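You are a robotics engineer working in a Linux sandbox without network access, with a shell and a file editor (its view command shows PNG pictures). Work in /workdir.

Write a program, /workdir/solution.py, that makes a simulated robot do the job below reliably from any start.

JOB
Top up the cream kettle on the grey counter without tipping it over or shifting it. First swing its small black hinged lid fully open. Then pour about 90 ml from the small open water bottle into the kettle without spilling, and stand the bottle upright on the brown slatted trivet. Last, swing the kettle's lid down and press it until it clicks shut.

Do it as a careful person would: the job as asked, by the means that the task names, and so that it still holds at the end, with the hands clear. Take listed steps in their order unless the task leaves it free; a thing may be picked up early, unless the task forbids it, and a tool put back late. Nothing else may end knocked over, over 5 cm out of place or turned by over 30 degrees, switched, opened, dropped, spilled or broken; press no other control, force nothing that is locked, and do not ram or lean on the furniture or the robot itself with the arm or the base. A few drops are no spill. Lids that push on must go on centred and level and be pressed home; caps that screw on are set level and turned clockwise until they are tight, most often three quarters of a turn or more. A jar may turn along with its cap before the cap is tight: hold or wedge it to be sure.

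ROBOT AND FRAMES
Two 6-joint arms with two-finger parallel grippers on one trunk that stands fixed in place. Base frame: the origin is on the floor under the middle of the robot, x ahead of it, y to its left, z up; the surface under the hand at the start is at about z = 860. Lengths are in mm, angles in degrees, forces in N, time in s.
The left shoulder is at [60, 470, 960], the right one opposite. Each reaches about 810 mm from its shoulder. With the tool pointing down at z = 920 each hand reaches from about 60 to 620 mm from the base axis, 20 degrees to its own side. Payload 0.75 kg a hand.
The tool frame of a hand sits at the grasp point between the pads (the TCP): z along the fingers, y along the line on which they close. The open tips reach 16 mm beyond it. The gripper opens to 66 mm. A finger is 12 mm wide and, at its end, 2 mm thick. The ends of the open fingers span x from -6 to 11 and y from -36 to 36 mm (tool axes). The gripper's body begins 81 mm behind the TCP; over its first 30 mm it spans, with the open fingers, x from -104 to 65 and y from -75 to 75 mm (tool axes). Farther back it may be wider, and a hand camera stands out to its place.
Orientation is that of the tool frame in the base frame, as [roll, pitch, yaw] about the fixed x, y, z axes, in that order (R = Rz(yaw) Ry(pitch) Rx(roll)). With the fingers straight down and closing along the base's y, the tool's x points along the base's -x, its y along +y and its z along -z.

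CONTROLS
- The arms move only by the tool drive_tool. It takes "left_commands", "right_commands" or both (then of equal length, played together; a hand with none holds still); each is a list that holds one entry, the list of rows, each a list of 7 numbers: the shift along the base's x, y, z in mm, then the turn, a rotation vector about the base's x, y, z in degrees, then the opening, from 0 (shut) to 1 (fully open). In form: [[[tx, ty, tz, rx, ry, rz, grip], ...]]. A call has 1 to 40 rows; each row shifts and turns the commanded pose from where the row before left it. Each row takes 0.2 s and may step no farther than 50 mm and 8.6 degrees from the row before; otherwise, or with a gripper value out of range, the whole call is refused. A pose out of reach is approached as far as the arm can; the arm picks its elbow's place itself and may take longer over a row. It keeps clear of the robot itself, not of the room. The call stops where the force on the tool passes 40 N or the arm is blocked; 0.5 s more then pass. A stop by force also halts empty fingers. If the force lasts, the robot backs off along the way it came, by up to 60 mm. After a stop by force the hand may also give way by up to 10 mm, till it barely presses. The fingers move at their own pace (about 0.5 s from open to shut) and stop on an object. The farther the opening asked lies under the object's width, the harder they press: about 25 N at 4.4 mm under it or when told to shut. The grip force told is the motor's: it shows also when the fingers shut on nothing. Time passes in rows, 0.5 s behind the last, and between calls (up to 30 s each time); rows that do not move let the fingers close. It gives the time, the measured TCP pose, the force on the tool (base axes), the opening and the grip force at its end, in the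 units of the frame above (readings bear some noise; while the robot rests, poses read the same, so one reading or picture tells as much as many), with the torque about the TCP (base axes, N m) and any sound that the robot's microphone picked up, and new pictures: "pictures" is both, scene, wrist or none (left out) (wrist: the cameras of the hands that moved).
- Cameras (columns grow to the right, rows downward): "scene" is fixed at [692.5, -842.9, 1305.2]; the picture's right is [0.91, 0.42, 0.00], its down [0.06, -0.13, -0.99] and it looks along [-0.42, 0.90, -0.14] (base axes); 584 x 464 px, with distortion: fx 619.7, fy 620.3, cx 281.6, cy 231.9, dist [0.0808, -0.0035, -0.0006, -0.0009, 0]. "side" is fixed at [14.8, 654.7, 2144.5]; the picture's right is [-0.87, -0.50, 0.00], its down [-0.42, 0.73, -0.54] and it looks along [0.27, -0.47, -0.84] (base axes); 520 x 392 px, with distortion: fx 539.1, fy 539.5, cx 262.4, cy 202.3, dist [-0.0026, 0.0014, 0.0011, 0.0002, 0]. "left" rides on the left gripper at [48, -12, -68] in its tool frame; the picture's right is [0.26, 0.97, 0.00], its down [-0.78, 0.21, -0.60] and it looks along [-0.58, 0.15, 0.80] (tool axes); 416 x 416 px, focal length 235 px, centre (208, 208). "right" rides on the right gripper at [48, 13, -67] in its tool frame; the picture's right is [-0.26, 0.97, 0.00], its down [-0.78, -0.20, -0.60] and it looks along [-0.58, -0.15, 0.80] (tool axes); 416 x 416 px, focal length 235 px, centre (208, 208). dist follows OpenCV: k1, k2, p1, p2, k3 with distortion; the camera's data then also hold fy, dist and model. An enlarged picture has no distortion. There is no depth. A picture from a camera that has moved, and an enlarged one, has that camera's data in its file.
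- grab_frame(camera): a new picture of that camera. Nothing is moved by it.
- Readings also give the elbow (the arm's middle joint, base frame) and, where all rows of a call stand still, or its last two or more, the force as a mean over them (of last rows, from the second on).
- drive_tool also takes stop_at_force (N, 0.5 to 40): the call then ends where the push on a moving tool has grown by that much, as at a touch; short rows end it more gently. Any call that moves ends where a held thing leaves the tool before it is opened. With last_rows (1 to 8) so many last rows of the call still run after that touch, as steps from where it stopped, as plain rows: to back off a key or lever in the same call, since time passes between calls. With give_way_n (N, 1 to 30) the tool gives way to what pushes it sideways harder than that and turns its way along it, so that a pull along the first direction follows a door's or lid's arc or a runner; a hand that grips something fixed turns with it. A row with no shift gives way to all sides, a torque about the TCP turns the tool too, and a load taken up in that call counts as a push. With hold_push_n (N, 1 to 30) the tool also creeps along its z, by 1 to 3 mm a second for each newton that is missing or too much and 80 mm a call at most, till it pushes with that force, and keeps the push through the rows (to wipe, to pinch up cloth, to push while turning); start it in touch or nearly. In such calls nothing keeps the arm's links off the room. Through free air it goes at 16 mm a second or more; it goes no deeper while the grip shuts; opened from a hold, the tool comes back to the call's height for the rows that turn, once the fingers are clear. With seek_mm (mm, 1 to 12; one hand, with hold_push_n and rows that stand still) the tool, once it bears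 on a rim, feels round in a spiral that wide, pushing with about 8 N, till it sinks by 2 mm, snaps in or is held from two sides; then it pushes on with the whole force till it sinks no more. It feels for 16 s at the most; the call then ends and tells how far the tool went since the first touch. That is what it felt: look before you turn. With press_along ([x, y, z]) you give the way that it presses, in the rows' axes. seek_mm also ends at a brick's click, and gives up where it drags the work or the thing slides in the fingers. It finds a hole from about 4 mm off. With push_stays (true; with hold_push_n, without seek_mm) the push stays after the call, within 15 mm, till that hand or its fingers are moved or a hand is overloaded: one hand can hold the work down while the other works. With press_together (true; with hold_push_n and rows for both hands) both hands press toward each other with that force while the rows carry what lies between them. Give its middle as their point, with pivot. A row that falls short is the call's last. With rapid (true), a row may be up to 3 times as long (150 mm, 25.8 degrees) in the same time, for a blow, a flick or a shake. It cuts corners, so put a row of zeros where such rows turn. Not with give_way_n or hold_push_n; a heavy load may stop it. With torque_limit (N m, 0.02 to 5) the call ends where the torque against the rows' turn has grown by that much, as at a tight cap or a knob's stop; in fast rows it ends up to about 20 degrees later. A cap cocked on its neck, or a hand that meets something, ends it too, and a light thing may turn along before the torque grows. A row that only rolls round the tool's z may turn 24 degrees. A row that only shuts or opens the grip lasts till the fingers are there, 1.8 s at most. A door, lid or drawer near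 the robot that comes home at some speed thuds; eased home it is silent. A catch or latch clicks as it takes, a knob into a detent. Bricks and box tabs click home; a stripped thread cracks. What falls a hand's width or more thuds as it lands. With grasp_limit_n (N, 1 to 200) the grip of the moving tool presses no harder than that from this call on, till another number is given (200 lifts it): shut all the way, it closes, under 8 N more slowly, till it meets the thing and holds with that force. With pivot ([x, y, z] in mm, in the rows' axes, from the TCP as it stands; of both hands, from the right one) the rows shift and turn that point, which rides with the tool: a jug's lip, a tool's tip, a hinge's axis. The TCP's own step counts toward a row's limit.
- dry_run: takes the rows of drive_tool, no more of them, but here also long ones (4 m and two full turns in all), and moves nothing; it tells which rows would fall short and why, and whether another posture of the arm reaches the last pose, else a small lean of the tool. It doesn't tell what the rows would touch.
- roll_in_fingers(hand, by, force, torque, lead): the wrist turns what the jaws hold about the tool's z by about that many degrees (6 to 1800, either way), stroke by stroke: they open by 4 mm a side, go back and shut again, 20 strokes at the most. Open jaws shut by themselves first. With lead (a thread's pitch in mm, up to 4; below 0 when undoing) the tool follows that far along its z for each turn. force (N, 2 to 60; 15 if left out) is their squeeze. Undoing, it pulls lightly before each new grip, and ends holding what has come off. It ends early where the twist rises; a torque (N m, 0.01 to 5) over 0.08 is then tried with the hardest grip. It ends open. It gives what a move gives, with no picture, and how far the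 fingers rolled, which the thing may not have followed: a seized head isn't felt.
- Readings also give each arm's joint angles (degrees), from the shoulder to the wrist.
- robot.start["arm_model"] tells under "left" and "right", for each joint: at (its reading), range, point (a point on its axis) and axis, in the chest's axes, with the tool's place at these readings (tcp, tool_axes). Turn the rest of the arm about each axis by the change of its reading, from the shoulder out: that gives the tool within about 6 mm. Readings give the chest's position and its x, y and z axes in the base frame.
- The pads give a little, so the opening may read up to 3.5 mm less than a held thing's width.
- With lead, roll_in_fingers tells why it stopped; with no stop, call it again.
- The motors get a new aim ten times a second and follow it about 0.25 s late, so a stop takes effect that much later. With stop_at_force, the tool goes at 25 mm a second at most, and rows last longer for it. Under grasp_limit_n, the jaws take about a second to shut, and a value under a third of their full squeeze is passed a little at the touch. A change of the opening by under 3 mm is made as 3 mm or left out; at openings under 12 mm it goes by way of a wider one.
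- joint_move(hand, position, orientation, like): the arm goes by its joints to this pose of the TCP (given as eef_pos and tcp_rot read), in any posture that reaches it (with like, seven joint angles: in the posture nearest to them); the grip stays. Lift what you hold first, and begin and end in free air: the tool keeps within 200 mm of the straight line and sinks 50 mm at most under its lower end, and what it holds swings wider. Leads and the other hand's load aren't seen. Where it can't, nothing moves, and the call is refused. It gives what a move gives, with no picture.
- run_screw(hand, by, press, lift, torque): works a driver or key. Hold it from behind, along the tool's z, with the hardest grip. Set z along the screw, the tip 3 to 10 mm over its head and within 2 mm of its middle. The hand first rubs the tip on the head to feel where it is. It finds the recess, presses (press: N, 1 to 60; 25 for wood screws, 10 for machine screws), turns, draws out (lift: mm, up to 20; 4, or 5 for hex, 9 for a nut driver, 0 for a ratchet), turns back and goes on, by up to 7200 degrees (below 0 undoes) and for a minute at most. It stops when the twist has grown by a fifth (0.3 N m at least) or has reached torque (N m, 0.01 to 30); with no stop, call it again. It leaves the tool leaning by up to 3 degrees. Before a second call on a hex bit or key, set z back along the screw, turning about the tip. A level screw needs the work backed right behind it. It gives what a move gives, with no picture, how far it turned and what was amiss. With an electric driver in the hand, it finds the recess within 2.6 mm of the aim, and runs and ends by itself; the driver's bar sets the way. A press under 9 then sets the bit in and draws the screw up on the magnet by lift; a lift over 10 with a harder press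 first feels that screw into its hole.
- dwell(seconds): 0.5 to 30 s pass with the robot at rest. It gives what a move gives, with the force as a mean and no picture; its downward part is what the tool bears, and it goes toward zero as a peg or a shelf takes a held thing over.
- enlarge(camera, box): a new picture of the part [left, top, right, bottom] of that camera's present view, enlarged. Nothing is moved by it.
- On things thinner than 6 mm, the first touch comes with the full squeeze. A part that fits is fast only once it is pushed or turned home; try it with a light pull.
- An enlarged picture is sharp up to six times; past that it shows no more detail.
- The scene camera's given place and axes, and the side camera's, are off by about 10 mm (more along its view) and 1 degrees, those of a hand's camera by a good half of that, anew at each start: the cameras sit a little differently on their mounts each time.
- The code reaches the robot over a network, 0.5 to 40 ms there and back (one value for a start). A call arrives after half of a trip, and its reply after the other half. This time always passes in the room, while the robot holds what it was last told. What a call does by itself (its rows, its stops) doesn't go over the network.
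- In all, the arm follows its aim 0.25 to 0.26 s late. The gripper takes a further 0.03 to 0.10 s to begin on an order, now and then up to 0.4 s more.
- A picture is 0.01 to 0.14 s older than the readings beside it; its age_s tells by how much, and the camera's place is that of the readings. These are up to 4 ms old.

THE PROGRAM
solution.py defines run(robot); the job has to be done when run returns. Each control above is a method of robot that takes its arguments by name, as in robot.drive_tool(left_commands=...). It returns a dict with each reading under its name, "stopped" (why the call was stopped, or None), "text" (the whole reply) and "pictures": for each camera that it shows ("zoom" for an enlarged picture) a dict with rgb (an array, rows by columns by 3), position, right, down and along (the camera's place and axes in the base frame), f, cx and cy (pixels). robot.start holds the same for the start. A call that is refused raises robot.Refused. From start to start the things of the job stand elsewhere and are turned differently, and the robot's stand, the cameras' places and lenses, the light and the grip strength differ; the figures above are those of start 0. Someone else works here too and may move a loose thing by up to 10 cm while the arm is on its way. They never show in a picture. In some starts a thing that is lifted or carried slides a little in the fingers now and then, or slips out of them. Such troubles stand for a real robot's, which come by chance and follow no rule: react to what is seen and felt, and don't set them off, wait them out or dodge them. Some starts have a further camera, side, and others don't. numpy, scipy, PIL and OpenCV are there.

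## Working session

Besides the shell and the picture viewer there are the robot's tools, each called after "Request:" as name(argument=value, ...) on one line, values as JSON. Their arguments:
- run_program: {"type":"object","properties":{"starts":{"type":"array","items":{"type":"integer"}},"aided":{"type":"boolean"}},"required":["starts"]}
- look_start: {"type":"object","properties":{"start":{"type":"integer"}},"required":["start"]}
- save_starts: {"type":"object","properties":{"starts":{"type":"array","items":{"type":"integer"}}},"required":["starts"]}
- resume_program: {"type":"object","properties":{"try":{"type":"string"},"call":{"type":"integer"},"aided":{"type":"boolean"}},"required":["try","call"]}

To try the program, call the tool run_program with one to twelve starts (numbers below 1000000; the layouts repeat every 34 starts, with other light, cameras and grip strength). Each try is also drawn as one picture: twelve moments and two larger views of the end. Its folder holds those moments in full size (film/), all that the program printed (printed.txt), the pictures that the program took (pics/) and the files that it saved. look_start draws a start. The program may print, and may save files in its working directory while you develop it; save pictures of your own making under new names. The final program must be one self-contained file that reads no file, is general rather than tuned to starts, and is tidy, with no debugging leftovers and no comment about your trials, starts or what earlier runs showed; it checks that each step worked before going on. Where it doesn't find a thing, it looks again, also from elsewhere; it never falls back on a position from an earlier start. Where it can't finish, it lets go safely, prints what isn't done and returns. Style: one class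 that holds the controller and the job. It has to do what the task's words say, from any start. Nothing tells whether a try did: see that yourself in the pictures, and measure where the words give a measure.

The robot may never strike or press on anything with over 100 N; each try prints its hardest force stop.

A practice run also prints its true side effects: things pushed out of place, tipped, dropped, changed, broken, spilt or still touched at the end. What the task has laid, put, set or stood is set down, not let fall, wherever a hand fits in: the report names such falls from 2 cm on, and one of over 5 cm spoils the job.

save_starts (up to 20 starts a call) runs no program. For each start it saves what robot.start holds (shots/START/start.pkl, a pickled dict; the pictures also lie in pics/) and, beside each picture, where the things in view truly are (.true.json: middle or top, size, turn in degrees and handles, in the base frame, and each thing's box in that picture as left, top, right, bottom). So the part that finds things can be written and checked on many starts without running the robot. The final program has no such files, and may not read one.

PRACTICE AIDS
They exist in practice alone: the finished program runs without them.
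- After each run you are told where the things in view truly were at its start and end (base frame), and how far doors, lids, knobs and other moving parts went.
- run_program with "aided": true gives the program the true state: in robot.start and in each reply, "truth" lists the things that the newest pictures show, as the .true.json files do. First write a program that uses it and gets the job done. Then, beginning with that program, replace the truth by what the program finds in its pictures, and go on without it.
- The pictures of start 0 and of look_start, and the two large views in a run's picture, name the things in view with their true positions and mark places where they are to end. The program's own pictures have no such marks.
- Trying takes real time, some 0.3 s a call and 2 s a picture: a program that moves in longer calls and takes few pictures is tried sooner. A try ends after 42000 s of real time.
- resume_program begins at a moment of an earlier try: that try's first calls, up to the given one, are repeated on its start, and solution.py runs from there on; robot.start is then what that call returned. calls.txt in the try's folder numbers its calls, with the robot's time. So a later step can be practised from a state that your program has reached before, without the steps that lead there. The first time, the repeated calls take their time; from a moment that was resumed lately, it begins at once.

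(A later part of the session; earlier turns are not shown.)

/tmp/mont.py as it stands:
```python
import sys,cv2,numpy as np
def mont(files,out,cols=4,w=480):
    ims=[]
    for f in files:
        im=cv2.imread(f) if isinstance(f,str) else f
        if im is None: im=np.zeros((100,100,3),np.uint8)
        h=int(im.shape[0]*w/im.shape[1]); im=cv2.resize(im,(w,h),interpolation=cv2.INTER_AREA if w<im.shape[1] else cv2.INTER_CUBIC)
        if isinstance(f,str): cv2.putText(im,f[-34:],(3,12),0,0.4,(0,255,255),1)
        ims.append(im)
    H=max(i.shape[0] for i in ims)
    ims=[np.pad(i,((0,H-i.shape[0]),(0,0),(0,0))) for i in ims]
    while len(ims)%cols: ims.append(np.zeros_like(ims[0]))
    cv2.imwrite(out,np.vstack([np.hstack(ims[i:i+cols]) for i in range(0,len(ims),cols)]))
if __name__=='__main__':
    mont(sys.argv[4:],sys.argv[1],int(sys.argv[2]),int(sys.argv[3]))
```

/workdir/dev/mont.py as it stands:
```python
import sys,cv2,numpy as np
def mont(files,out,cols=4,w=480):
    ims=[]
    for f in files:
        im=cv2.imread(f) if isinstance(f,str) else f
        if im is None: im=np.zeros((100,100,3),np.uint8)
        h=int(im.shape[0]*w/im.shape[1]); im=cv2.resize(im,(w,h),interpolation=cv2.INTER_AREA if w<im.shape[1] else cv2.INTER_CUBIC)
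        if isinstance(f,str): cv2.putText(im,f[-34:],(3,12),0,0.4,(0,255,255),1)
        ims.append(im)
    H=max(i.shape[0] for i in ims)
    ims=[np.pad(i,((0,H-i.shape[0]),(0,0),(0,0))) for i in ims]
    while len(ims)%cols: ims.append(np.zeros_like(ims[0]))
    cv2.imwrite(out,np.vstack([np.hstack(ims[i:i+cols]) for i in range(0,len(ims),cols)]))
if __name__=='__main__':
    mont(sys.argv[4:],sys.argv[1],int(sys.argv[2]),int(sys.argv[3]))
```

```bash
cd /workdir; cat src/30_ctl.py
```

```text
class KettleJob:
    """The controller for both arms, and the job."""

    def __init__(self, robot):
        self.robot = robot
        self.reading = dict(robot.start)
        self.random = np.random.default_rng(0)
        self.shoulder, self.command, self.mount, self.lens = {}, {}, {}, {}
        for hand in HANDS:
            self.shoulder[hand] = np.add(robot.start["chest position"], robot.start["arm_model"][hand]["point"][1])
            self.command[hand] = self.motor_angles(hand)
            p, R = self.read_pose(hand)
            picture = robot.start["pictures"][hand]
            axes = Rotation.from_matrix(np.c_[picture["right"], picture["down"], picture["along"]]).as_matrix()
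            self.mount[hand] = (R.T @ axes, R.T @ (picture["position"] - p))
            self.lens[hand] = (len(picture["rgb"]), picture["f"], vec(picture["cx"], picture["cy"]))
        self.home = dict(self.command)
        self.opening = {hand: FULL_OPENING for hand in HANDS}
        self.lag_trim = {hand: np.zeros((2, 6)) for hand in HANDS}
        self.calibration = {hand: np.zeros(14) for hand in HANDS}
        self.sightings, self.places, self.current = [], [], {}
        self.visited = {hand: [] for hand in HANDS}
        self.kettle = self.bottle = self.trivet = None      # x, y and yaw on the counter
        self.lid = 0.0                                      # its angle; None while that is in doubt
        self.held = None                                    # hand, and the bottle's pose in its tool frame
        self.water = []                                     # millilitres in the bottle, at each measuring
        self.tilts = []                                     # of the bottle, at each helping
        self.overview = None                                # the latest view of the counter
        self.heard = ""

    # ------------------------------------------------------------ readings

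    def call(self, name, **arguments):
        """Calls a control and notes its readings. A move or a rest that is broken off counts as stopped."""
        try:
            reply = getattr(self.robot, name)(**arguments)
        except self.robot.Refused as refusal:
            if name not in ("drive_tool", "dwell"):
                raise
            reply = dict(self.robot.dwell(seconds=0.5), stopped=str(refusal))
        self.reading.update(reply)
        self.heard += " ".join(line for line in reply["text"].splitlines() if line.startswith("heard"))
        return reply

    def read_pose(self, hand):
        R = Rotation.from_euler("xyz", self.reading[hand + "_tcp_rot"], degrees=True).as_matrix()
        return np.array(self.reading[hand + "_eef_pos"], float), R

    def motor_angles(self, hand):
        """The joint readings, refined by the more finely read tool pose."""
        q = np.delete(self.reading[hand + "_joint angles"], 2) * JOINT_SIGN[hand]
        p, R = self.read_pose(hand)
        trial_p, trial_R = forward(self.shoulder[hand], q + np.vstack([np.zeros(6), 0.1 * np.eye(6)]))[:2]
        error = np.c_[(p - trial_p) / 0.3, to_rotvec(R @ transpose(trial_R)) / 0.1]
        J = (error[0] - error[1:]).T / 0.1
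        return q + np.linalg.solve(J.T @ J + np.eye(6) / 0.1 ** 2, J.T @ error[0])

    def payload(self, hand):
        return 0.17 if self.held and self.held[0] == hand else 0.0

    def joint_error(self, hand, q):
        """True joint angles less the motors' readings: fixed offsets, and yield under load."""
        values = self.calibration[hand]
        return values[:6] + np.r_[0, values[6:11]] * gravity_load(q, self.payload(hand))

    def angles(self, hand):
        q = self.motor_angles(hand)
        return q + self.joint_error(hand, q)

    def pose(self, hand):
        return forward(self.shoulder[hand], self.angles(hand))[:2]

    def solve(self, hand, p, R, branch=None):
        return inverse(self.shoulder[hand], p, R, np.sign(self.angles(hand)[4]) if branch is None else branch)

    @staticmethod
    def standing(place, height=0.0):
        return turn(2, place[2]), vec(place[0], place[1], COUNTER_Z + height)

    def resting_pose(self, thing):
        place = getattr(self, thing)
        on_trivet = self.trivet is not None and np.linalg.norm((place - self.trivet)[:2]) < 70
        return self.standing(place, TRIVET_TOP * on_trivet)

    # ------------------------------------------------------------ moving

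    def lag_band(self, hand, q):
        """By how much soft joints with friction rest beyond their command: after a rise, after a fall."""
        load = gravity_load(q, self.payload(hand))
        sag = vec(0, 0.215, 0.11, 0.6, 0.4, 1.2) * load
        friction = vec(0.12, 0.55, 0.28, 0.15, 0.28, 0.12) + vec(0, 0.115, 0, 0, 0, 0) * np.abs(load)
        return np.array([sag - friction, sag + friction]) + self.lag_trim[hand]

    def send(self, hand, commands, speed, spin, rest=0, **options):
        """Drives the commanded joint angles through commands; speed and spin are per row."""
        points = [self.command[hand]]
        for q in commands:
            p, R = forward(self.shoulder[hand], np.array([points[-1], q]))[:2]
            count = max(np.linalg.norm(p[1] - p[0]) / speed, np.linalg.norm(to_rotvec(R[1] @ R[0].T)) / spin,
                        np.abs(q - points[-1]).max() / 10, 1)
            points += list(np.linspace(points[-1], q, int(count + 0.8) + 1)[1:])
        points += [points[-1]] * rest
        p, R = forward(self.shoulder[hand], np.array(points))[:2]
        rows = np.c_[np.diff(p, axis=0), to_rotvec(R[1:] @ transpose(R[:-1])),
                     np.full(len(p) - 1, self.opening[hand] / FULL_OPENING)]
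        for first in range(0, len(rows), 40):
            options[hand + "_commands"] = [rows[first:first + 40].tolist()]
            stopped = self.call("drive_tool", **options)["stopped"]
            if stopped:
                break
        self.command[hand] = self.motor_angles(hand) if stopped else points[-1]
        if self.held and self.reading[self.held[0] + "_opening"] < 20:
            raise Slipped
        return stopped

    def follow(self, hand, path, speed=20.0, spin=5.0, rest=0, learn=True, **options):
        """Takes the true joint angles through path, leading each joint by the lag that it will have."""
        start = here = self.motor_angles(hand)
        lag, commands, run = here - self.command[hand], [], np.zeros(6)
        for q in np.atleast_2d(path):
            q = q - self.joint_error(hand, q)
            band, step = self.lag_band(hand, q), q - here
            wanted = np.where(step > 0, band[0], band[1])
            lag = lag + np.clip(wanted - lag, -8 * np.abs(step), 8 * np.abs(step))
            run = np.where(step * run < 0, step, run + step)
            if not commands:
                commands.append(here - lag)
            commands.append(q - lag)
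            here = q
        stopped = self.send(hand, commands, speed, spin, rest, **options)
        if learn and not stopped:
            now = self.motor_angles(hand)
            for j in np.flatnonzero((np.abs(run) > 0.5) & (np.abs(now - start) > 0.3)):
                side = int(run[j] < 0)
                miss = now[j] - self.command[hand][j] - band[side, j]
                self.lag_trim[hand][side, j] = np.clip(self.lag_trim[hand][side, j] + 0.5 * miss, -1, 1)
        return stopped

    def settle(self, hand, q, within=1.0, tries=6):
        """Corrects the arm till the tool is within so many mm of its pose at q; returns what is left."""
        p, R = forward(self.shoulder[hand], q)[:2]
        for attempt in range(tries + 1):
            now_p, now_R = self.pose(hand)
            left = max(np.linalg.norm(p - now_p), 3 * np.linalg.norm(to_rotvec(R @ now_R.T)))
            if left < within or attempt == tries:
                return left
            now = self.motor_angles(hand)
            error, lag = q - self.angles(hand), now - self.command[hand]
            band = self.lag_band(hand, now)
            slack = np.where(error > 0, np.maximum(lag - band[0], 0), np.minimum(lag - band[1], 0))
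            step = (error + np.clip(0.85 * slack, -10 * np.abs(error), 10 * np.abs(error))) * (np.abs(error) > 0.04)
            if self.send(hand, [self.command[hand] + step], 20, 5):
                return left

    def line(self, hand, p, R=None, step=10.0):
        """Joint angles along the straight way from the present pose to p, R."""
        p0, R0 = self.pose(hand)
        twist = to_rotvec((R0 if R is None else R) @ R0.T)
        s = np.linspace(0, 1, int(max(np.linalg.norm(p - p0) / step, np.linalg.norm(twist) / 3)) + 2)[1:, None]
        path = self.solve(hand, p0 + s * (p - p0), from_rotvec(s * twist) @ R0)
        if joint_room(path).min() < -4.5 or np.abs(np.diff(np.vstack([self.angles(hand), path]), axis=0)).max() > 40:
            raise Trouble(f"the {hand} arm can't make a straight move that it needs")
        return path

    def glide(self, hand, p, R=None, speed=12.0, within=None):
        """A straight move, corrected at its end if within (mm) is given."""
        path = self.line(hand, p, R)
        stopped = self.follow(hand, path, speed)
        if within and not stopped:
            self.settle(hand, path[-1], within)
        return stopped

    def retreat(self, hand, p):
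        """A straight move away from things. Friction in a stretched arm may pass for a push, so it goes on."""
        if all(self.glide(hand, p) for _ in range(3)):
            raise Trouble(f"the {hand} hand is caught")

    def bear(self, hand, q, rate, wrench):
        """Commands the angles q, reached in the sense of rate, so that the tool exerts a wrench (N, N m)."""
        p, R = forward(self.shoulder[hand], q + np.vstack([np.zeros(6), 0.01 * np.eye(6)]))[:2]
        J = np.c_[(p[1:] - p[0]) / 1000, np.radians(to_rotvec(R[1:] @ R[0].T))] / math.radians(0.01)
        band = self.lag_band(hand, q)
        lag = band.mean(0) - np.clip(rate / 0.1, -1, 1) * (band[1] - band[0]) / 2
        return self.send(hand, [q - self.joint_error(hand, q) - lag + SOFTNESS * (J @ wrench)], 20, 5)

    def relax(self, hand):
        """Takes the load off the tool, leaving it where it is."""
        q = self.motor_angles(hand)
        self.send(hand, [q - np.clip(q - self.command[hand], *self.lag_band(hand, q))], 20, 5)

    def wait(self, seconds):
        """Rests, a second at a time."""
        end = self.reading["t"] + seconds
        while (left := end - self.reading["t"]) > 0.5:
            self.call("dwell", seconds=float(np.clip(left - 0.5, 0.5, 1.0)))

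    def set_opening(self, hand, opening, **options):
        self.opening[hand] = opening
        self.send(hand, [self.command[hand]], 20, 5, rest=2, **options)
        return self.reading[hand + "_opening"]

    def jump(self, hand, q, piece):
        """A move by the joints, in pieces so that it keeps to the straight way between the joint angles."""
        start = self.motor_angles(hand)
        goal = q - self.joint_error(hand, q)
        band = self.lag_band(hand, goal)
        goal = goal - np.where(goal > start, band[0], band[1])
        for target in np.linspace(start, goal, int(np.abs(goal - start).max() / piece) + 2)[1:]:
            p, R = forward(self.shoulder[hand], target)[:2]
            with warnings.catch_warnings():
                warnings.simplefilter("ignore")
                orientation = Rotation.from_matrix(R).as_euler("xyz", degrees=True)
            try:
                stopped = self.call("joint_move", hand=hand, position=p.tolist(), orientation=orientation.tolist(),
                                    like=np.insert(target * JOINT_SIGN[hand], 2, 0).tolist())["stopped"]
            except self.robot.Refused:
                return False
            if stopped:
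                self.command[hand] = self.motor_angles(hand)
                return False
            self.command[hand] = target
        return np.abs(self.motor_angles(hand) - goal).max() < 8

    def route(self, start, goal, fits, sample_via, straight=True):
        """Waypoints to goal such that fits(a, b) holds for each leg. Trees of ways grow from both ends."""
        if straight and fits(start, goal):
            return [goal]
        trees = [[start]], [[goal]]
        for attempt in range(700):
            if attempt < 80 or attempt % 3 == 2:
                via = sample_via(start + self.random.uniform() * (goal - start), min(0.3 + attempt / 120, 2.5))
            else:
                tree = trees[attempt % 3]
                via = sample_via(tree[self.random.integers(len(tree))][-1], 1.0)
            if not fits(via, via):
                continue
            links = []
            for tree in trees:
                ways = tree[:1] + sorted(tree[1:], key=lambda way: np.linalg.norm(way[-1] - via))[:2 * (attempt > 60)]
                links.append(next((way for way in ways if fits(way[-1], via)), None))
                tree += [links[-1] + [via]] if links[-1] else []
            if all(links):
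                points, index = links[0] + [via] + links[1][::-1], 0
                while index < len(points) - 2:
                    if len(points) > 3 and fits(points[index], points[index + 2]):
                        del points[index + 1]
                    else:
                        index += 1
                return points[1:]
        return None

    def travel(self, hand, goal, margin=28.0):
        """Takes an empty hand to the joint angles goal, round what is in the way."""
        def fits(a, b):
            path = np.linspace(a, b, int(np.abs(b - a).max() / 3) + 3)
            need = np.minimum.reduce([np.full(len(path), margin)] + [
                room - 1 + 0.5 * np.abs(path - end).max(1) for end, room in zip(ends, rooms)])
            return joint_room(b) >= -4 and (self.clearance(hand, path, floor=CLUTTER_Z) > need).all()

        def sample_via(q, spread):
            return q + spread * self.random.normal(size=6) * vec(25, 20, 25, 40, 30, 40) - vec(0, 10, 0, 0, 0, 0)

        for attempt in range(4 * bool(joint_room(goal) > -4)):
            ends = np.array([self.angles(hand), goal])
            rooms = self.clearance(hand, ends, floor=CLUTTER_Z)
            waypoints = self.route(*ends, fits, sample_via, attempt < 2)
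            if waypoints is None and attempt:
                break
            if waypoints and all(self.jump(hand, q, 25 if attempt else 70) for q in waypoints):
                return True
        return False

    def park(self, hand):
        if np.abs(self.motor_angles(hand) - self.home[hand]).max() > 10 and not self.travel(hand, self.home[hand]):
            raise Trouble(f"the {hand} arm finds no way out")

    # ------------------------------------------------------------ collision model

    def spheres(self, hand, q, opening=None, held=None):
        """Centres (..., n, 3) and radii of spheres round fingers, held bottle, hand and arm; and the
        index at which the hand's own begin."""
        p, R, elbow, wrist = forward(self.shoulder[hand], q)
        fingers, body = hand_spheres(self.opening[hand] if opening is None else opening)
        if held is not None:
            z = vec(40, 60, 80, 100, 120, 138, 155, 172, 186, 198)
            load = np.c_[held[1] + z[:, None] * held[0][:, 2], np.maximum(np.interp(z, BOTTLE_Z, BOTTLE_R) + 1, 17)]
            fingers = np.vstack([fingers, load])
        local = np.vstack([fingers, body])
        s = np.linspace(0, 0.85, 7)[:, None]
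        centres = [p[..., None, :] + local[:, :3] @ transpose(R),
                   elbow[..., None, :] + s * (wrist - elbow)[..., None, :],
                   elbow[..., None, :] + s[1:5] * (self.shoulder[hand] - elbow)[..., None, :]]
        return np.concatenate(centres, -2), np.r_[local[:, 3], np.full(11, 34.0)], len(fingers)

    def obstacle_distance(self, P, skip=(), lid=None):
        left = max([520] + [place[1] + 140 for place in (self.bottle, self.trivet) if place is not None])
        distance = np.full(P.shape[:-1], 999.0) if "room" in skip else room_distance(P, left)
        if "room" not in skip and (self.kettle is None or self.bottle is None and not self.held):
            unseen = solid_distance(np.maximum(260 - P[..., 0], np.abs(P[..., 1]) - 440), P[..., 2] - 1085)
            distance = np.minimum(distance, unseen)
        if self.kettle is not None and "kettle" not in skip:
            R, t = self.standing(self.kettle)
            local = (P - t) @ R
            distance = np.minimum(distance, kettle_distance(local))
            angles = [lid] if lid is not None else [self.lid] if self.lid is not None else [LID_AJAR, LID_OPEN]
            for angle in angles * ("lid" not in skip):
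                distance = np.minimum(distance, lid_distance(local, angle))
        if self.bottle is not None and not self.held and "bottle" not in skip:
            distance = np.minimum(distance, bottle_distance(P - self.standing(self.bottle)[1]))
        return distance

    def arm_distance(self, hand, P, loaded=True):
        """Distance of points from an arm as it stands, and from what it holds."""
        held = self.held[1:] if loaded and self.held and self.held[0] == hand else None
        centres, radii, _ = self.spheres(hand, self.angles(hand), None, held)
        chosen = (radii > 10) | (np.arange(len(radii)) % 3 == 0)
        return (cdist(P.reshape(-1, 3), centres[chosen]) - radii[chosen]).min(-1).reshape(P.shape[:-1])

    def clearance(self, hand, q, opening=None, held=None, skip=(), floor=COUNTER_Z):
        """The least gap between an arm at joint angles q (..., 6) and everything else."""
        if held is None and self.held and self.held[0] == hand and "load" not in skip:
            held = self.held[1:]
        centres, radii, body = self.spheres(hand, np.nan_to_num(q), opening, held)
        gaps = np.minimum(self.obstacle_distance(centres, skip), centres[..., 2] - floor) - radii
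        own = centres[..., :-11, :] - self.shoulder[hand]
        base = solid_distance(np.hypot(own[..., 0], own[..., 1]) - 75, own[..., 2] - 60) - radii[:-11]
        links = np.linalg.norm(centres[..., body:-1 - 11, None, :] - centres[..., None, -11:-6, :], axis=-1)
        gap = np.minimum.reduce([gaps.min(-1), base.min(-1), (links - radii[body:-12, None]).min((-1, -2)) - 10])
        if "arm" not in skip:
            apart = self.arm_distance(OTHER[hand], centres[..., ::2, :]) - radii[::2]
            gap = np.minimum(gap, apart.min(-1) - 30)
        return np.where(np.isfinite(q).all(-1), gap, -99.0)
```

```bash
cd /workdir; sed -n 140,200p src/20_shapes.py; sed -n 25,75p src/10_head.py; cat dev/dbg.py | head -80; cat src/70_job.py
```

```text
             flanks(radius(z), z, (radius(z + 2) - radius(z - 2)) / 4, eye, DARK),
             hoop(29.0, -0.3, 0, eye, LINE, -1, around(36), 0.25), tube(191.9 * UP, 15.4, 1.3, around(24), eye, ORANGE)]
    return joined(parts)


def trivet_pattern(yaw, pixel):
    """The trivet from above, its frame and slats as ones; rows go along x."""
    steps = np.arange(-120, 120.1, 1.0)
    x, y, _ = np.abs((np.c_[tuple(grid(steps, steps, [0]))] @ turn(2, yaw)).T)
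    edge = solid_distance(x - 62, y - 52) - 24
    pattern = (edge < 0) & ((edge > -6) | (np.abs(y % 34 - 17) < 8))
    size = int(240 / pixel) + 1
    return cv2.resize(pattern.reshape(len(steps), -1).astype(np.float32), (size, size), interpolation=cv2.INTER_AREA)


# ---------------------------------------------------------------- pictures
# A view is a dict: a picture with its lens data, feature images, the camera's pose and a mask of the fingers.

def feature_images(rgb):
    smooth = cv2.GaussianBlur(np.asarray(rgb, np.float32), (0, 0), 0.7)
    grey = smooth.mean(2)
    return [grey, -grey, 2.0 * (smooth[..., 0] - smooth[..., 2]), 2.5 * (cv2.GaussianBlur(grey, (0, 0), 2.0) - grey)]


def sample(image, uv):
    flat = (np.reshape(uv, (-1, 2)) - 0.5).astype(np.float32)
    padded = np.pad(flat, ((0, -len(flat) % 1024), (0, 0))).reshape(-1, 1024, 2)
    values = cv2.remap(image, padded, None, cv2.INTER_LINEAR, borderMode=cv2.BORDER_REPLICATE)
    return values.reshape((-1,) + image.shape[2:])[:len(flat)].reshape(np.shape(uv)[:-1] + image.shape[2:])


def pixels(view, X):
    """Pixel positions of points given in the camera's frame."""
    return X[..., :2] / np.maximum(X[..., 2:], 1.0) * view["f"] + view["centre"]


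def to_camera(view, P):
    return (P - view["eye"]) @ view["axes"]


def in_picture(view, uv):
    """Whether these pixels lie in the picture and are not covered by the fingers."""
    height, width = view["free"].shape
    return ((uv > 3) & (uv < (width - 3, height - 3))).all(-1) & (sample(view["free"], uv) > 0.5)


def outline_in_view(view, model, R, t):
    """The visible outline of a model at pose R, t in the camera's frame: points, pixels, normals, kinds."""
    P, N, kind, seen = model(-R.T @ t)
    X = P @ R.T + t
    uv = pixels(view, X)
    seen = seen & (X[:, 2] > 15) & in_picture(view, uv)
    return X[seen], uv[seen], unit((N @ R.T)[seen, :2]), kind[seen]


def edge_strength(images, uv, normal, kind, width):
    """Contrast across edges at uv (points by trials by 2), positive where it is of the expected kind."""
    strength = np.zeros(uv.shape[:2], np.float32)
    for k in np.unique(kind):
        at, step = uv[kind == k], width * normal[kind == k, None]
        strength[kind == k] = (sample(images[k], at) if k == LINE else
CLUTTER_Z = 900.0                                # empty hands keep well above this on their way
UP = np.array([0.0, 0.0, 1.0])

HANDS = ("left", "right")
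OTHER = {"left": "right", "right": "left"}
JOINT_SIGN = {"left": np.array([-1, 1, 1, -1, 1, -1.0]), "right": np.ones(6)}
JOINT_LOW = np.array([-170, -100, 20, -168, -100, -168.0])
JOINT_HIGH = np.array([170, 65, 165, 168, 120, 168.0])
UPPER_ARM = np.array([60.0, 0.0, 300.0])
FOREARM = 300.0
HAND_LENGTH = 199.7
SOFTNESS = np.array([1.33, 0.215, 0.25, 5.7, 1.55, 5.7])   # of the joints, degrees per N m
FULL_OPENING = 66.0
PAD_X = 2.6                                      # the pads' middle in the tool frame

# Kettle frame: origin under the body's axis, x toward the handle.
HINGE = np.array([61.8, 0.0, 195.3])
KNOB = np.array([-12.7, 0.0, 219.1])
LID_FRONT = -42.3                                # its straight edge behind the spout
RIM_Z = 196.0
LID_AJAR = 2.8                                   # resting on its catch
LID_OPEN = 82.0
LID_GRIP_OPENING = 42.0
HOOK_OPENING = 58.0
HOOK_COST = 30.0                                 # of swinging the lid by its edge rather than its knob
KNOB_HOLD = np.array([PAD_X, 0.0, 8.5])          # where a pinched knob lies in the tool frame

# Bottle frame: origin under its axis. Outer radius by height.
BOTTLE_Z = np.array([0.0, 5.0, 127.0, 138.0, 145.0, 160.0, 190.0, 208.0])
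BOTTLE_R = np.array([28.0, 31.0, 31.0, 30.2, 28.6, 23.2, 13.5, 13.5])
BOTTLE_WALL = 0.75
LABEL = (31.3, 116.8)                            # radius and height of its lower edge
LIP = (11.0, 208.0)                              # radius and height of the edge that the water runs over
WATER_RADIUS = 30.0
LEVELS = np.arange(4.0, 112.0, 0.25)             # water levels that can be read, below the label
GRIP_HEIGHT = 96.0
BOTTLE_HOLD = np.array([PAD_X, 0.0, -7.0])       # where a held bottle's axis crosses the pads
BOTTLE_SQUEEZE = 20.0
GRIP_PITCHES = (0, 8, 18)
CARRY_HEIGHT = 35.0
TRIVET_TOP = 8.0

WORK_AREA = ((250, -420), (720, 540))

LIGHT, DARK, ORANGE, LINE = range(4)             # what lies on the inner side of an outline


class Trouble(Exception):
    """A step of the job can't be done."""




import pickle, sys, time, traceback
np.set_printoptions(suppress=True, linewidth=200, precision=1)
T0 = time.time()
class Dev(KettleJob):
    def __init__(self, robot):
        self.log = []; self.trace = []; self.txt = open('dev.txt', 'w'); self.ncall = 0; self.tag = ''
        super().__init__(robot)
        self.T = {}
        for t in robot.start.get('truth', []): self.T.setdefault(t['name'], t)
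        self.K0 = None
    def say(self, *a): print('[%d %.0f %.0fm]' % (self.ncall, self.reading['t'], (time.time() - T0) / 60), *[('%.2f' % x if isinstance(x, (float, np.floating)) else x) for x in a], file=self.txt, flush=True)
    def call(self, name, **k):
        self.ncall += 1
        t0, s0 = time.time(), self.reading['t']
        try: r = super().call(name, **k)
        except self.robot.Refused as e:
            self.say('REFUSED', name, str(e)[:150]); raise
        if time.time() - t0 > 200: self.say('SLOW', name, 'wall %.0f sim %.1f' % (time.time() - t0, r.get('t', s0) - s0), 'tilt %.0f' % self.tilt() if self.held else '')
        if r['stopped']: self.say('STOP', name, str(r['stopped'])[:90])
        for l in r['text'].splitlines():
            if not l.startswith(('t:', 'left', 'right', 'chest', 'taken', 'stop')) and l.strip(): self.say('TEXT', l[:200]) if 'times;' not in l else 0
        for t in r.get('truth') or []: self.T[t['name']] = t
        return r
    def send(self, hand, commands, *a, **k):
        r = super().send(hand, commands, *a, **k)
        self.trace.append(dict(n=self.ncall, t=self.reading['t'], hand=hand, cmd=self.command[hand].copy(), q=self.motor_angles(hand), pose=self.pose(hand), F=self.reading[hand + '_wrist_force'], T=self.reading[hand + '_wrist_torque'], tag=self.tag, stopped=r, payload=self.payload(hand), op=self.reading[hand + '_opening']))
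        return r
    def make_view(self, hand, picture):
        v = super().make_view(hand, picture)
        self.log.append(dict(n=self.ncall, t=self.reading['t'], pic=picture, view={k: x for k, x in v.items() if k not in ('images', 'free', 'rgb', 'blurred', 'picture')}, mount=self.mount[hand], op=self.reading[hand + '_opening'],
            T={k: self.T.get(k) for k in ('kettle', 'kettle lid', 'small water bottle', 'metal trivet')}, kettle=self.kettle, bottle=self.bottle, trivet=self.trivet, lid=self.lid, held=self.held, tag=self.tag, poses={h: self.pose(h) for h in HANDS}))
        return v
    def true_places(self):
        T = self.T; g = lambda n, f: f(T[n]) if n in T else vec(0, 0, 0)
        return (g('kettle', lambda t: vec(*(np.array(t['centre'][:2]) - 28.5 * direction(t['yaw'])[:2]), t['yaw'])), g('small water bottle', lambda t: vec(*t['centre'][:2], 0)), g('metal trivet', lambda t: vec(*t['centre'][:2], t['yaw'])))
    def state(self, h):
        r = self.reading
        return 'F %s T %s op %.1f gf %.1f' % (r[h + '_wrist_force'], r[h + '_wrist_torque'], r[h + '_opening'], r[h + '_grip_force'])
    def truth(self):
        if 'kettle' not in self.T: return ''
        K = self.true_places()[0]
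        if self.K0 is None: self.K0 = K
        return 'TRUE lid %.1f kshift %s tilt %.0f' % (self.T.get('kettle lid', {}).get('now', -9), K - self.K0, self.T['kettle']['tilt'])
    def save(self): pickle.dump(self.log, open('log.pkl', 'wb')); pickle.dump(self.trace, open('trace.pkl', 'wb'))
    def store(self):
        keys = ('command', 'mount', 'home', 'opening', 'lag_trim', 'calibration', 'sightings', 'places', 'visited', 'kettle', 'bottle', 'trivet', 'lid', 'held', 'K0', 'T', 'ncall', 'shoulder', 'lens', 'water', 'current', 'overview', 'tilts')
        pickle.dump({k: getattr(self, k) for k in keys}, open('state%d.pkl' % self.ncall, 'wb')); self.say('STORED', 't', self.reading['t'])
    @classmethod
    def load(cls, robot, path):
        self = cls.__new__(cls); self.log = []; self.trace = []; self.txt = open('dev.txt', 'w'); self.tag = ''; self.heard = ''; self.water = []; self.tilts = []
        self.robot = robot; self.reading = dict(robot.start); self.random = np.random.default_rng(0)
        self.lens = {h: (416, 235.0, vec(208, 208)) for h in HANDS}
        self.__dict__.update(pickle.load(open(path, 'rb'))); return self
    def record(self, view, thing, fit, moved):
        R, t = self.seen_pose(view, fit); before = getattr(self, thing); super().record(view, thing, fit, moved)
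        self.say(' rec', view['hand'][0], thing[0], 'q%.2f/%d' % (fit['quality'], fit['support']), 'mis %.0f' % self.sightings[-1]['misfit'], 'pre', '' if before is None else (R @ fit['middle'] + t - self.standing(before, fit['middle'][2])[1]).round(), ('err', getattr(self, thing) - self.true_places()[thing == 'bottle']) if self.T else getattr(self, thing), 'MOVED' * bool(moved))
def traced(name, show=lambda self, a, r: r):
    def f(self, *a, **k):
        old, self.tag = self.tag, name if name not in ('sight', 'look_at', 'travel', 'pinch_knob') else self.tag
        try: r = getattr(KettleJob, name)(self, *a, **k)
        finally: self.tag = old
        s = show(self, a, r)
        if s is not None: self.say(name, *(s if isinstance(s, tuple) else (s,)))
        return r
    if hasattr(KettleJob, name): setattr(Dev, name, f)
traced('sight', lambda s, a, r: 'FAILED' if r is None else None)
traced('look_at', lambda s, a, r: None if r else 'FAILED')
traced('travel', lambda s, a, r: None if r else 'FAILED')
traced('search_trivet', lambda s, a, r: (r[0], r[1] if r[1] is None else r[1] - s.true_places()[2]))
traced('calibrate_mount', lambda s, a, r: None if r else 'FAILED')
traced('close_in', lambda s, a, r: 'NONE' if r is None else r)
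traced('plan_lever', lambda s, a, r: r[:2])
traced('pinch_lid', lambda s, a, r: (a[0], s.state(a[0])))
traced('hook_lid', lambda s, a, r: (a[0], a[2][0][:, 2], a[3][1], a[4], s.state(a[0])))
traced('check_hold', lambda s, a, r: ('SLID to', s.grip_height(), slip(s)) if r else None)
traced('let_go', lambda s, a, r: None)
traced('pinch_knob', lambda s, a, r: s.state(a[0]))
traced('measure_lid', lambda s, a, r: (r, s.truth()))

    # ------------------------------------------------------------ the job

    def withdraw(self):
        """Stands the bottle down if it is held, and takes both hands away."""
        with suppress(Trouble, self.robot.Refused):
            try:
                if self.held:
                    self.put_aside()
            except Slipped:
                self.let_go(self.held[0])
        for hand in HANDS:
            if not (self.held and self.held[0] == hand):
                self.set_opening(hand, FULL_OPENING)
                self.travel(hand, self.home[hand])

    def run(self):
        """Does the steps in their order. Whatever goes wrong, it lets go safely and tells what is left."""
        steps = ((self.survey, "finding the things"), (self.open_lid, "opening the lid"),
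                 (self.top_up, "pouring and standing the bottle on the trivet"), (self.close_lid, "shutting the lid"))
        for index, (step, _) in enumerate(steps):
            try:
                step()
            except Exception as trouble:
                print(f"Stopped: {trouble}. Not done: {'; '.join(name for _, name in steps[index:])}.")
                return self.withdraw()
        print(f"Done: about {POUR_ML - self.missing():.0f} ml poured, bottle on the trivet, lid shut.")


def run(robot):
    KettleJob(robot).run()
```

```bash
cd /workdir; cat > solution.py <<'E'
import numpy as np
def run(robot):
    s = robot.start
    print({k: v for k, v in s.items() if k.startswith('right') or k in ('t','stopped')})
    print(s['text'][:900])
    for cam in ('scene','side','right'):
        try:
            r = robot.grab_frame(camera=cam)
        except Exception as e:
            print(e); continue
        for th in r.get('truth', []):
            if 'kettle' in str(th.get('name','')): print(cam, th)
    r = robot.enlarge(camera='scene', box=[150,100,450,400])
    r = robot.dwell(seconds=1)
    r = robot.grab_frame(camera='right')
    for th in r.get('truth', []):
        if 'kettle' in str(th.get('name','')): print(th)
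E
```

```text
(no output)
```

Request:
resume_program(try="031_start283", call=93, aided=true)

```text
start 283: the program ran to its end; ended at 139 s after 6 calls; force stops 0; side effects: kettle lid is still touched; kettle lid does not stay where it was left; picture: runs/033_start283/film.png
truly, at the start (base frame, mm): kettle lid middle [485.0, -219.0, 1059.0], turned to -0.0 degrees (shut 0.0, open 82.0); small water bottle middle [464.0, 23.0, 964.0], turned 106.0 degrees; kettle middle [512.0, -212.0, 958.0], turned 17.0 degrees; metal trivet middle [336.0, 199.0, 864.0], turned 115.0 degrees; paper cup middle [410.0, 600.0, 890.0], turned 0.0 degrees; bottle cap middle [550.0, 735.0, 1159.0], turned -10.0 degrees; plastic beaker middle [550.0, 735.0, 1145.0], turned 5.0 degrees; coffee cup middle [576.0, -560.0, 888.0], turned -110.0 degrees; washing machine start button middle [309.0, 517.0, 760.0], slid to -0.0 (shut 0.0, open 2.0); tall water bottle middle [550.0, 735.0, 1006.0], turned -10.0 degrees; kettle switch middle [563.0, -298.0, 882.0], turned to -0.0 degrees (shut 0.0, open 14.0); coffee pot middle [539.0, -722.0, 918.0], turned -110.0 degrees; washing machine power button middle [309.0, 622.0, 760.0], slid to -0.0 (shut 0.0, open 2.0); bottle cap middle [600.0, 330.0, 867.0], turned 0.0 degrees; left hot plate heat dial middle [653.0, -385.0, 903.0], turned to 210.0 degrees (shut 210.0, open 0.0)
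truly, at the end (base frame, mm): kettle lid middle [536.0, -206.0, 1107.0], turned to 49.4 degrees (shut 0.0, open 82.0); small water bottle middle [464.0, 23.0, 964.0], turned 106.0 degrees; kettle middle [525.0, -209.0, 963.0], turned 17.0 degrees; metal trivet middle [336.0, 199.0, 864.0], turned 115.0 degrees; kettle switch middle [565.0, -298.0, 884.0], turned to -0.0 degrees (shut 0.0, open 14.0); paper cup middle [410.0, 600.0, 890.0], turned 0.0 degrees; bottle cap middle [550.0, 735.0, 1159.0], turned -10.0 degrees; plastic beaker middle [550.0, 735.0, 1145.0], turned 5.0 degrees; washing machine start button middle [309.0, 517.0, 760.0], slid to -0.0 (shut 0.0, open 2.0); tall water bottle middle [550.0, 735.0, 1006.0], turned -10.0 degrees; washing machine power button middle [309.0, 622.0, 760.0], slid to -0.0 (shut 0.0, open 2.0); kettle base middle [816.0, -146.0, 871.0], turned 60.0 degrees; bottle cap middle [600.0, 330.0, 867.0], turned 0.0 degrees; coffee cup middle [576.0, -560.0, 888.0], turned -110.0 degrees
truly, parts that move: kettle lid turns from 0 (shut) to 82 (open) degrees: -0 at the start, -0 to 50.1 on the way, 49.4 at the end; washing machine start button slides from 0 (shut) to 2 (open) mm: -0 at the start, -0 to -0 on the way, -0 at the end; kettle switch turns from 0 (shut) to 14 (open) degrees: -0 at the start, -0 to -0 on the way, -0 at the end; washing machine power button slides from 0 (shut) to 2 (open) mm: -0 at the start, -0 to -0 on the way, -0 at the end; left hot plate heat dial turns from 210 (shut) to 0 (open) degrees: 210 at the start, 210 to 210 on the way, 210 at the end; right hot plate heat dial turns from 210 (shut) to 0 (open) degrees: 210 at the start, 210 to 210 on the way, 210 at the end; counter top drawer slides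 from 0 (shut) to 384 (open) mm: 0 at the start, 0 to 0 on the way, 0 at the end
 [537.0, -271.0, 887.0], 'now': 0.0, 'shut_open': [0.0, 14.0]}
scene {'name': 'kettle base', 'centre': [816.0, -146.0, 871.0], 'size': [179.0, 179.0, 23.0], 'yaw': 60.0, 'tilt': 0, 'foot_top_z': [860.0, 883.0]}
side {'name': 'kettle lid', 'centre': [536.0, -206.0, 1108.0], 'handles': [[547.0, -203.0, 1134.0]], 'moves': 'turns', 'axis': [-0.29, 0.96, 0.0], 'pivot': [566.0, -197.0, 1059.0], 'now': 50.1, 'shut_open': [0.0, 82.0]}
side {'name': 'kettle', 'centre': [524.0, -209.0, 963.0], 'size': [219.0, 156.0, 196.0], 'yaw': 17.0, 'tilt': 8, 'foot_top_z': [851.0, 1074.0], 'handles': [[615.0, -182.0, 965.0]]}
side {'name': 'kettle switch', 'centre': [565.0, -298.0, 884.0], 'handles': [[569.0, -301.0, 888.0]], 'moves': 'turns', 'axis': [0.68, 0.72, -0.11], 'pivot': [537.0, -271.0, 887.0], 'now': 0.0, 'shut_open': [0.0, 14.0]}
side {'name': 'kettle base', 'centre': [816.0, -146.0, 871.0], 'size': [179.0, 179.0, 23.0], 'yaw': 60.0, 'tilt': 0, 'foot_top_z': [860.0, 883.0]}
right {'name': 'kettle lid', 'centre': [536.0, -206.0, 1108.0], 'handles': [[547.0, -203.0, 1134.0]], 'moves': 'turns', 'axis': [-0.29, 0.96, 0.0], 'pivot': [566.0, -197.0, 1059.0], 'now': 50.1, 'shut_open': [0.0, 82.0]}
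right {'name': 'kettle', 'centre': [524.0, -209.0, 963.0], 'size': [219.0, 156.0, 196.0], 'yaw': 17.0, 'tilt': 8, 'foot_top_z': [851.0, 1074.0], 'handles': [[615.0, -182.0, 965.0]]}
right {'name': 'kettle switch', 'centre': [565.0, -298.0, 884.0], 'handles': [[569.0, -301.0, 888.0]], 'moves': 'turns', 'axis': [0.68, 0.72, -0.11], 'pivot': [537.0, -271.0, 887.0], 'now': 0.0, 'shut_open': [0.0, 14.0]}
right {'name': 'kettle base', 'centre': [816.0, -146.0, 871.0], 'size': [179.0, 179.0, 23.0], 'yaw': 60.0, 'tilt': 0, 'foot_top_z': [860.0, 883.0]}
{'name': 'kettle lid', 'centre': [536.0, -206.0, 1107.0], 'handles': [[547.0, -203.0, 1134.0]], 'moves': 'turns', 'axis': [-0.29, 0.96, 0.0], 'pivot': [566.0, -197.0, 1059.0], 'now': 49.4, 'shut_open': [0.0, 82.0]}
{'name': 'kettle', 'centre': [525.0, -209.0, 963.0], 'size': [219.0, 156.0, 196.0], 'yaw': 17.0, 'tilt': 8, 'foot_top_z': [851.0, 1075.0], 'handles': [[615.0, -182.0, 965.0]]}
{'name': 'kettle switch', 'centre': [565.0, -298.0, 884.0], 'handles': [[569.0, -301.0, 888.0]], 'moves': 'turns', 'axis': [0.68, 0.72, -0.12], 'pivot': [537.0, -271.0, 887.0], 'now': -0.0, 'shut_open': [0.0, 14.0]}
{'name': 'kettle base', 'centre': [816.0, -146.0, 871.0], 'size': [179.0, 179.0, 23.0], 'yaw': 60.0, 'tilt': 0, 'foot_top_z': [860.0, 883.0]}
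```

```bash
cd /workdir; ls runs/033_start283/pics runs/033_start283/film; head -c 1500 runs/033_start283/printed.txt; grep -n "def hook_path" -B22 -A22 src/*.py | cut -d: -f2- | cut -c1-150; python3 dev/mont.py /tmp/m.png 2 760 $(ls runs/033_start283/pics/*.png | tail -5)
```

```text
runs/033_start283/film:
00_0s.png
01_12s.png
02_25s.png
03_42s.png
04_53s.png
05_64s.png
06_76s.png
07_87s.png
08_98s.png
09_119s.png
10_138s.png
11_139s.png

runs/033_start283/pics:
117_scene.json
117_scene.png
118_side.json
118_side.png
119_right.json
119_right.png
120_zoom.json
120_zoom.png
122_right.json
122_right.png
{'stopped': None, 't': 137.8, 'right_eef_pos': [516.3, -214.4, 1174.4], 'right_tcp_rot': [120.2, 1.1, 106.3], 'right_wrist_force': [-2.7, -0.2, 10.2], 'right_wrist_torque': [-0.14, 0.49, -0.15], 'right_opening': 57.6, 'right_grip_force': 0.0, 'right_joint angles': [35.8, -0.3, 0.0, 87.5, -28.7, 38.2, 122.3], 'right_elbow': [107.1, -435.9, 1260.0], "right joints allow a turn about the tool's z of": [50.0, -290.0]}
t: 137.8
left_eef_pos: [303.0, 472.5, 1158.4]
left_tcp_rot: [178.7, -1.0, 177.2]
left_wrist_force: [-2.2, -0.1, -0.7]
left_wrist_torque: [0.03, -0.01, 0.03]
left_opening: 66.0
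left_grip_force: 0.0
left_joint angles: [0.5, -18.5, 0.0, 90.1, -1.5, 109.4, -2.8]
left_elbow: [20.9, 470.0, 1263.1]
right_eef_pos: [516.3, -214.4, 1174.4]
right_tcp_rot: [120.2, 1.1, 106.3]
right_wrist_force: [-2.7, -0.2, 10.2]
right_wrist_torque: [-0.14, 0.49, -0.15]
right_opening: 57.6
right_grip_force: 0.0
right_joint angles: [35.8, -0.3, 0.0, 87.5, -28.7, 38.2, 122.3]
right_elbow: [107.1, -435.9, 1260.0]
right joints allow a turn about the tool's z of: [50.0, -290.0]
chest position: [-0.1, -0.1, 960.0]
chest axes: [[1.0, 0.0, 0.0002], [0.0, 1.0, 0.0], [-0.0002, 0.0, 1.0]]
scene {'name': 'kettle lid', 'centre': [536.0, -206.0, 1108.0], 'handles': [[547.0, -203.0, 1134.0]], 'moves': 'turns', 'axis': [-0.29, 0.96, 0.0], 'pivot': [566.0, -197.0, 1059.0], 'now': 50.1, 'shut_open': [0.0, 82.0]}
scene {'name': 'kettle', 'centre': [524.0, -209.0, 963.0], 'size': [219.0, 156.0, 196.0], 'yaw': 17.0,src/10_head.py-155-
src/10_head.py-156-

src/10_head.py-158-    """Tool axes, and the knob's place, for a pinch that leans from the lid's normal (kettle frame)."""
src/10_head.py-159-    R, t = lid_pose(angle)
src/10_head.py-160-    return R @ turn(2, azimuth) @ turn(1, 180.0 - lean), apply(R, KNOB) + t
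src/10_head.py-161-
src/10_head.py-162-

 tool axes (kettle frame), the knob's
src/10_head.py-165-    place in the tool frame, and how far behind the knob the fingers bear."""
src/10_head.py-166-    axes = turn(1, 6.0) @ turn(2, azimuth) @ turn(1, 108.7) @ turn(2, 180.0)
src/10_head.py-167-    back, side = grid(np.arange(0, 66, 3), (1, -1))
src/10_head.py-168-    edges = np.c_[-2.27 - 0.339 * back, side * (11.4 + 0.088 * back), 16.66 - back]
src/10_head.py-169-    hold = vec(PAD_X, 0, -9 if abs(azimuth) < 110 else 1)

src/10_head.py-171-        P = KNOB + (edges - hold) @ axes.T
, 0], P[:, 1]) < 60, P[:, 2] - lid_top(np.hypot(P[:, 0], P[:, 1])), 99)
src/10_head.py-173-        hold[0] += gaps.min() / axes[2, 0]
src/10_head.py-174-    return axes, hold, P[gaps.argmin(), 0] - KNOB[0]
src/10_head.py-175-
src/10_head.py-176-
177:def hook_path(start, end, yaw, pitch, side):
src/10_head.py-178-    """A way to swing the lid with the open fingers, one above the other. The lower one goes in at the
src/10_head.py-179-    spout and bears the lid; the upper one draws the open lid forward. Returns the lid's angles, the lower
src/10_head.py-180-    fingertip's places and the tool's axes (kettle frame), and that tip's place in the tool frame."""
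src/10_head.py-181-    # The lid's angle, the tip's place behind the lid's front edge and above the rim of the shut lid, the tool's pitch.
src/10_head.py-182-    keys = [(LID_AJAR, -10, 17, 38), (LID_AJAR, -7, -4, 38), (LID_AJAR, 9, -8, 38), (25, 12, 0, 32)]

src/10_head.py-184-        keys += [(55, 20, 0, pitch - 6), (end - 2.5 - 4 * math.sin(math.radians(abs(yaw))), 28, 0, pitch - 15)]

src/10_head.py-186-        depth = 12 + HOOK_OPENING * math.sin(math.radians(start - pitch))
src/10_head.py-187-        keys += [(38, 32, 0, 26), (start - 33, depth - 3, -5, pitch - 13), (start, depth, -5, pitch),
src/10_head.py-188-                 (start, depth - 14, -5, pitch)]
src/10_head.py-189-        keys.reverse()
] for a, b in zip(keys, keys[1:])]
1]] + legs).T
src/10_head.py-192-    R, t = lid_pose(angles)
src/10_head.py-193-    tips = apply(R, np.c_[LID_FRONT + depths, 0 * depths, RIM_Z + heights]) + t
src/10_head.py-194-    axes = turn(2, yaw) @ turn(1, 90.0 + pitches) @ turn(2, 90.0 * side)
src/10_head.py-195-    return angles, tips, axes, vec(PAD_X, -side * HOOK_OPENING / 2, 16.7)
src/10_head.py-196-
src/10_head.py-197-

src/10_head.py-199-    """The bottle's pose in the tool frame, for a tool that points down by pitch."""
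```

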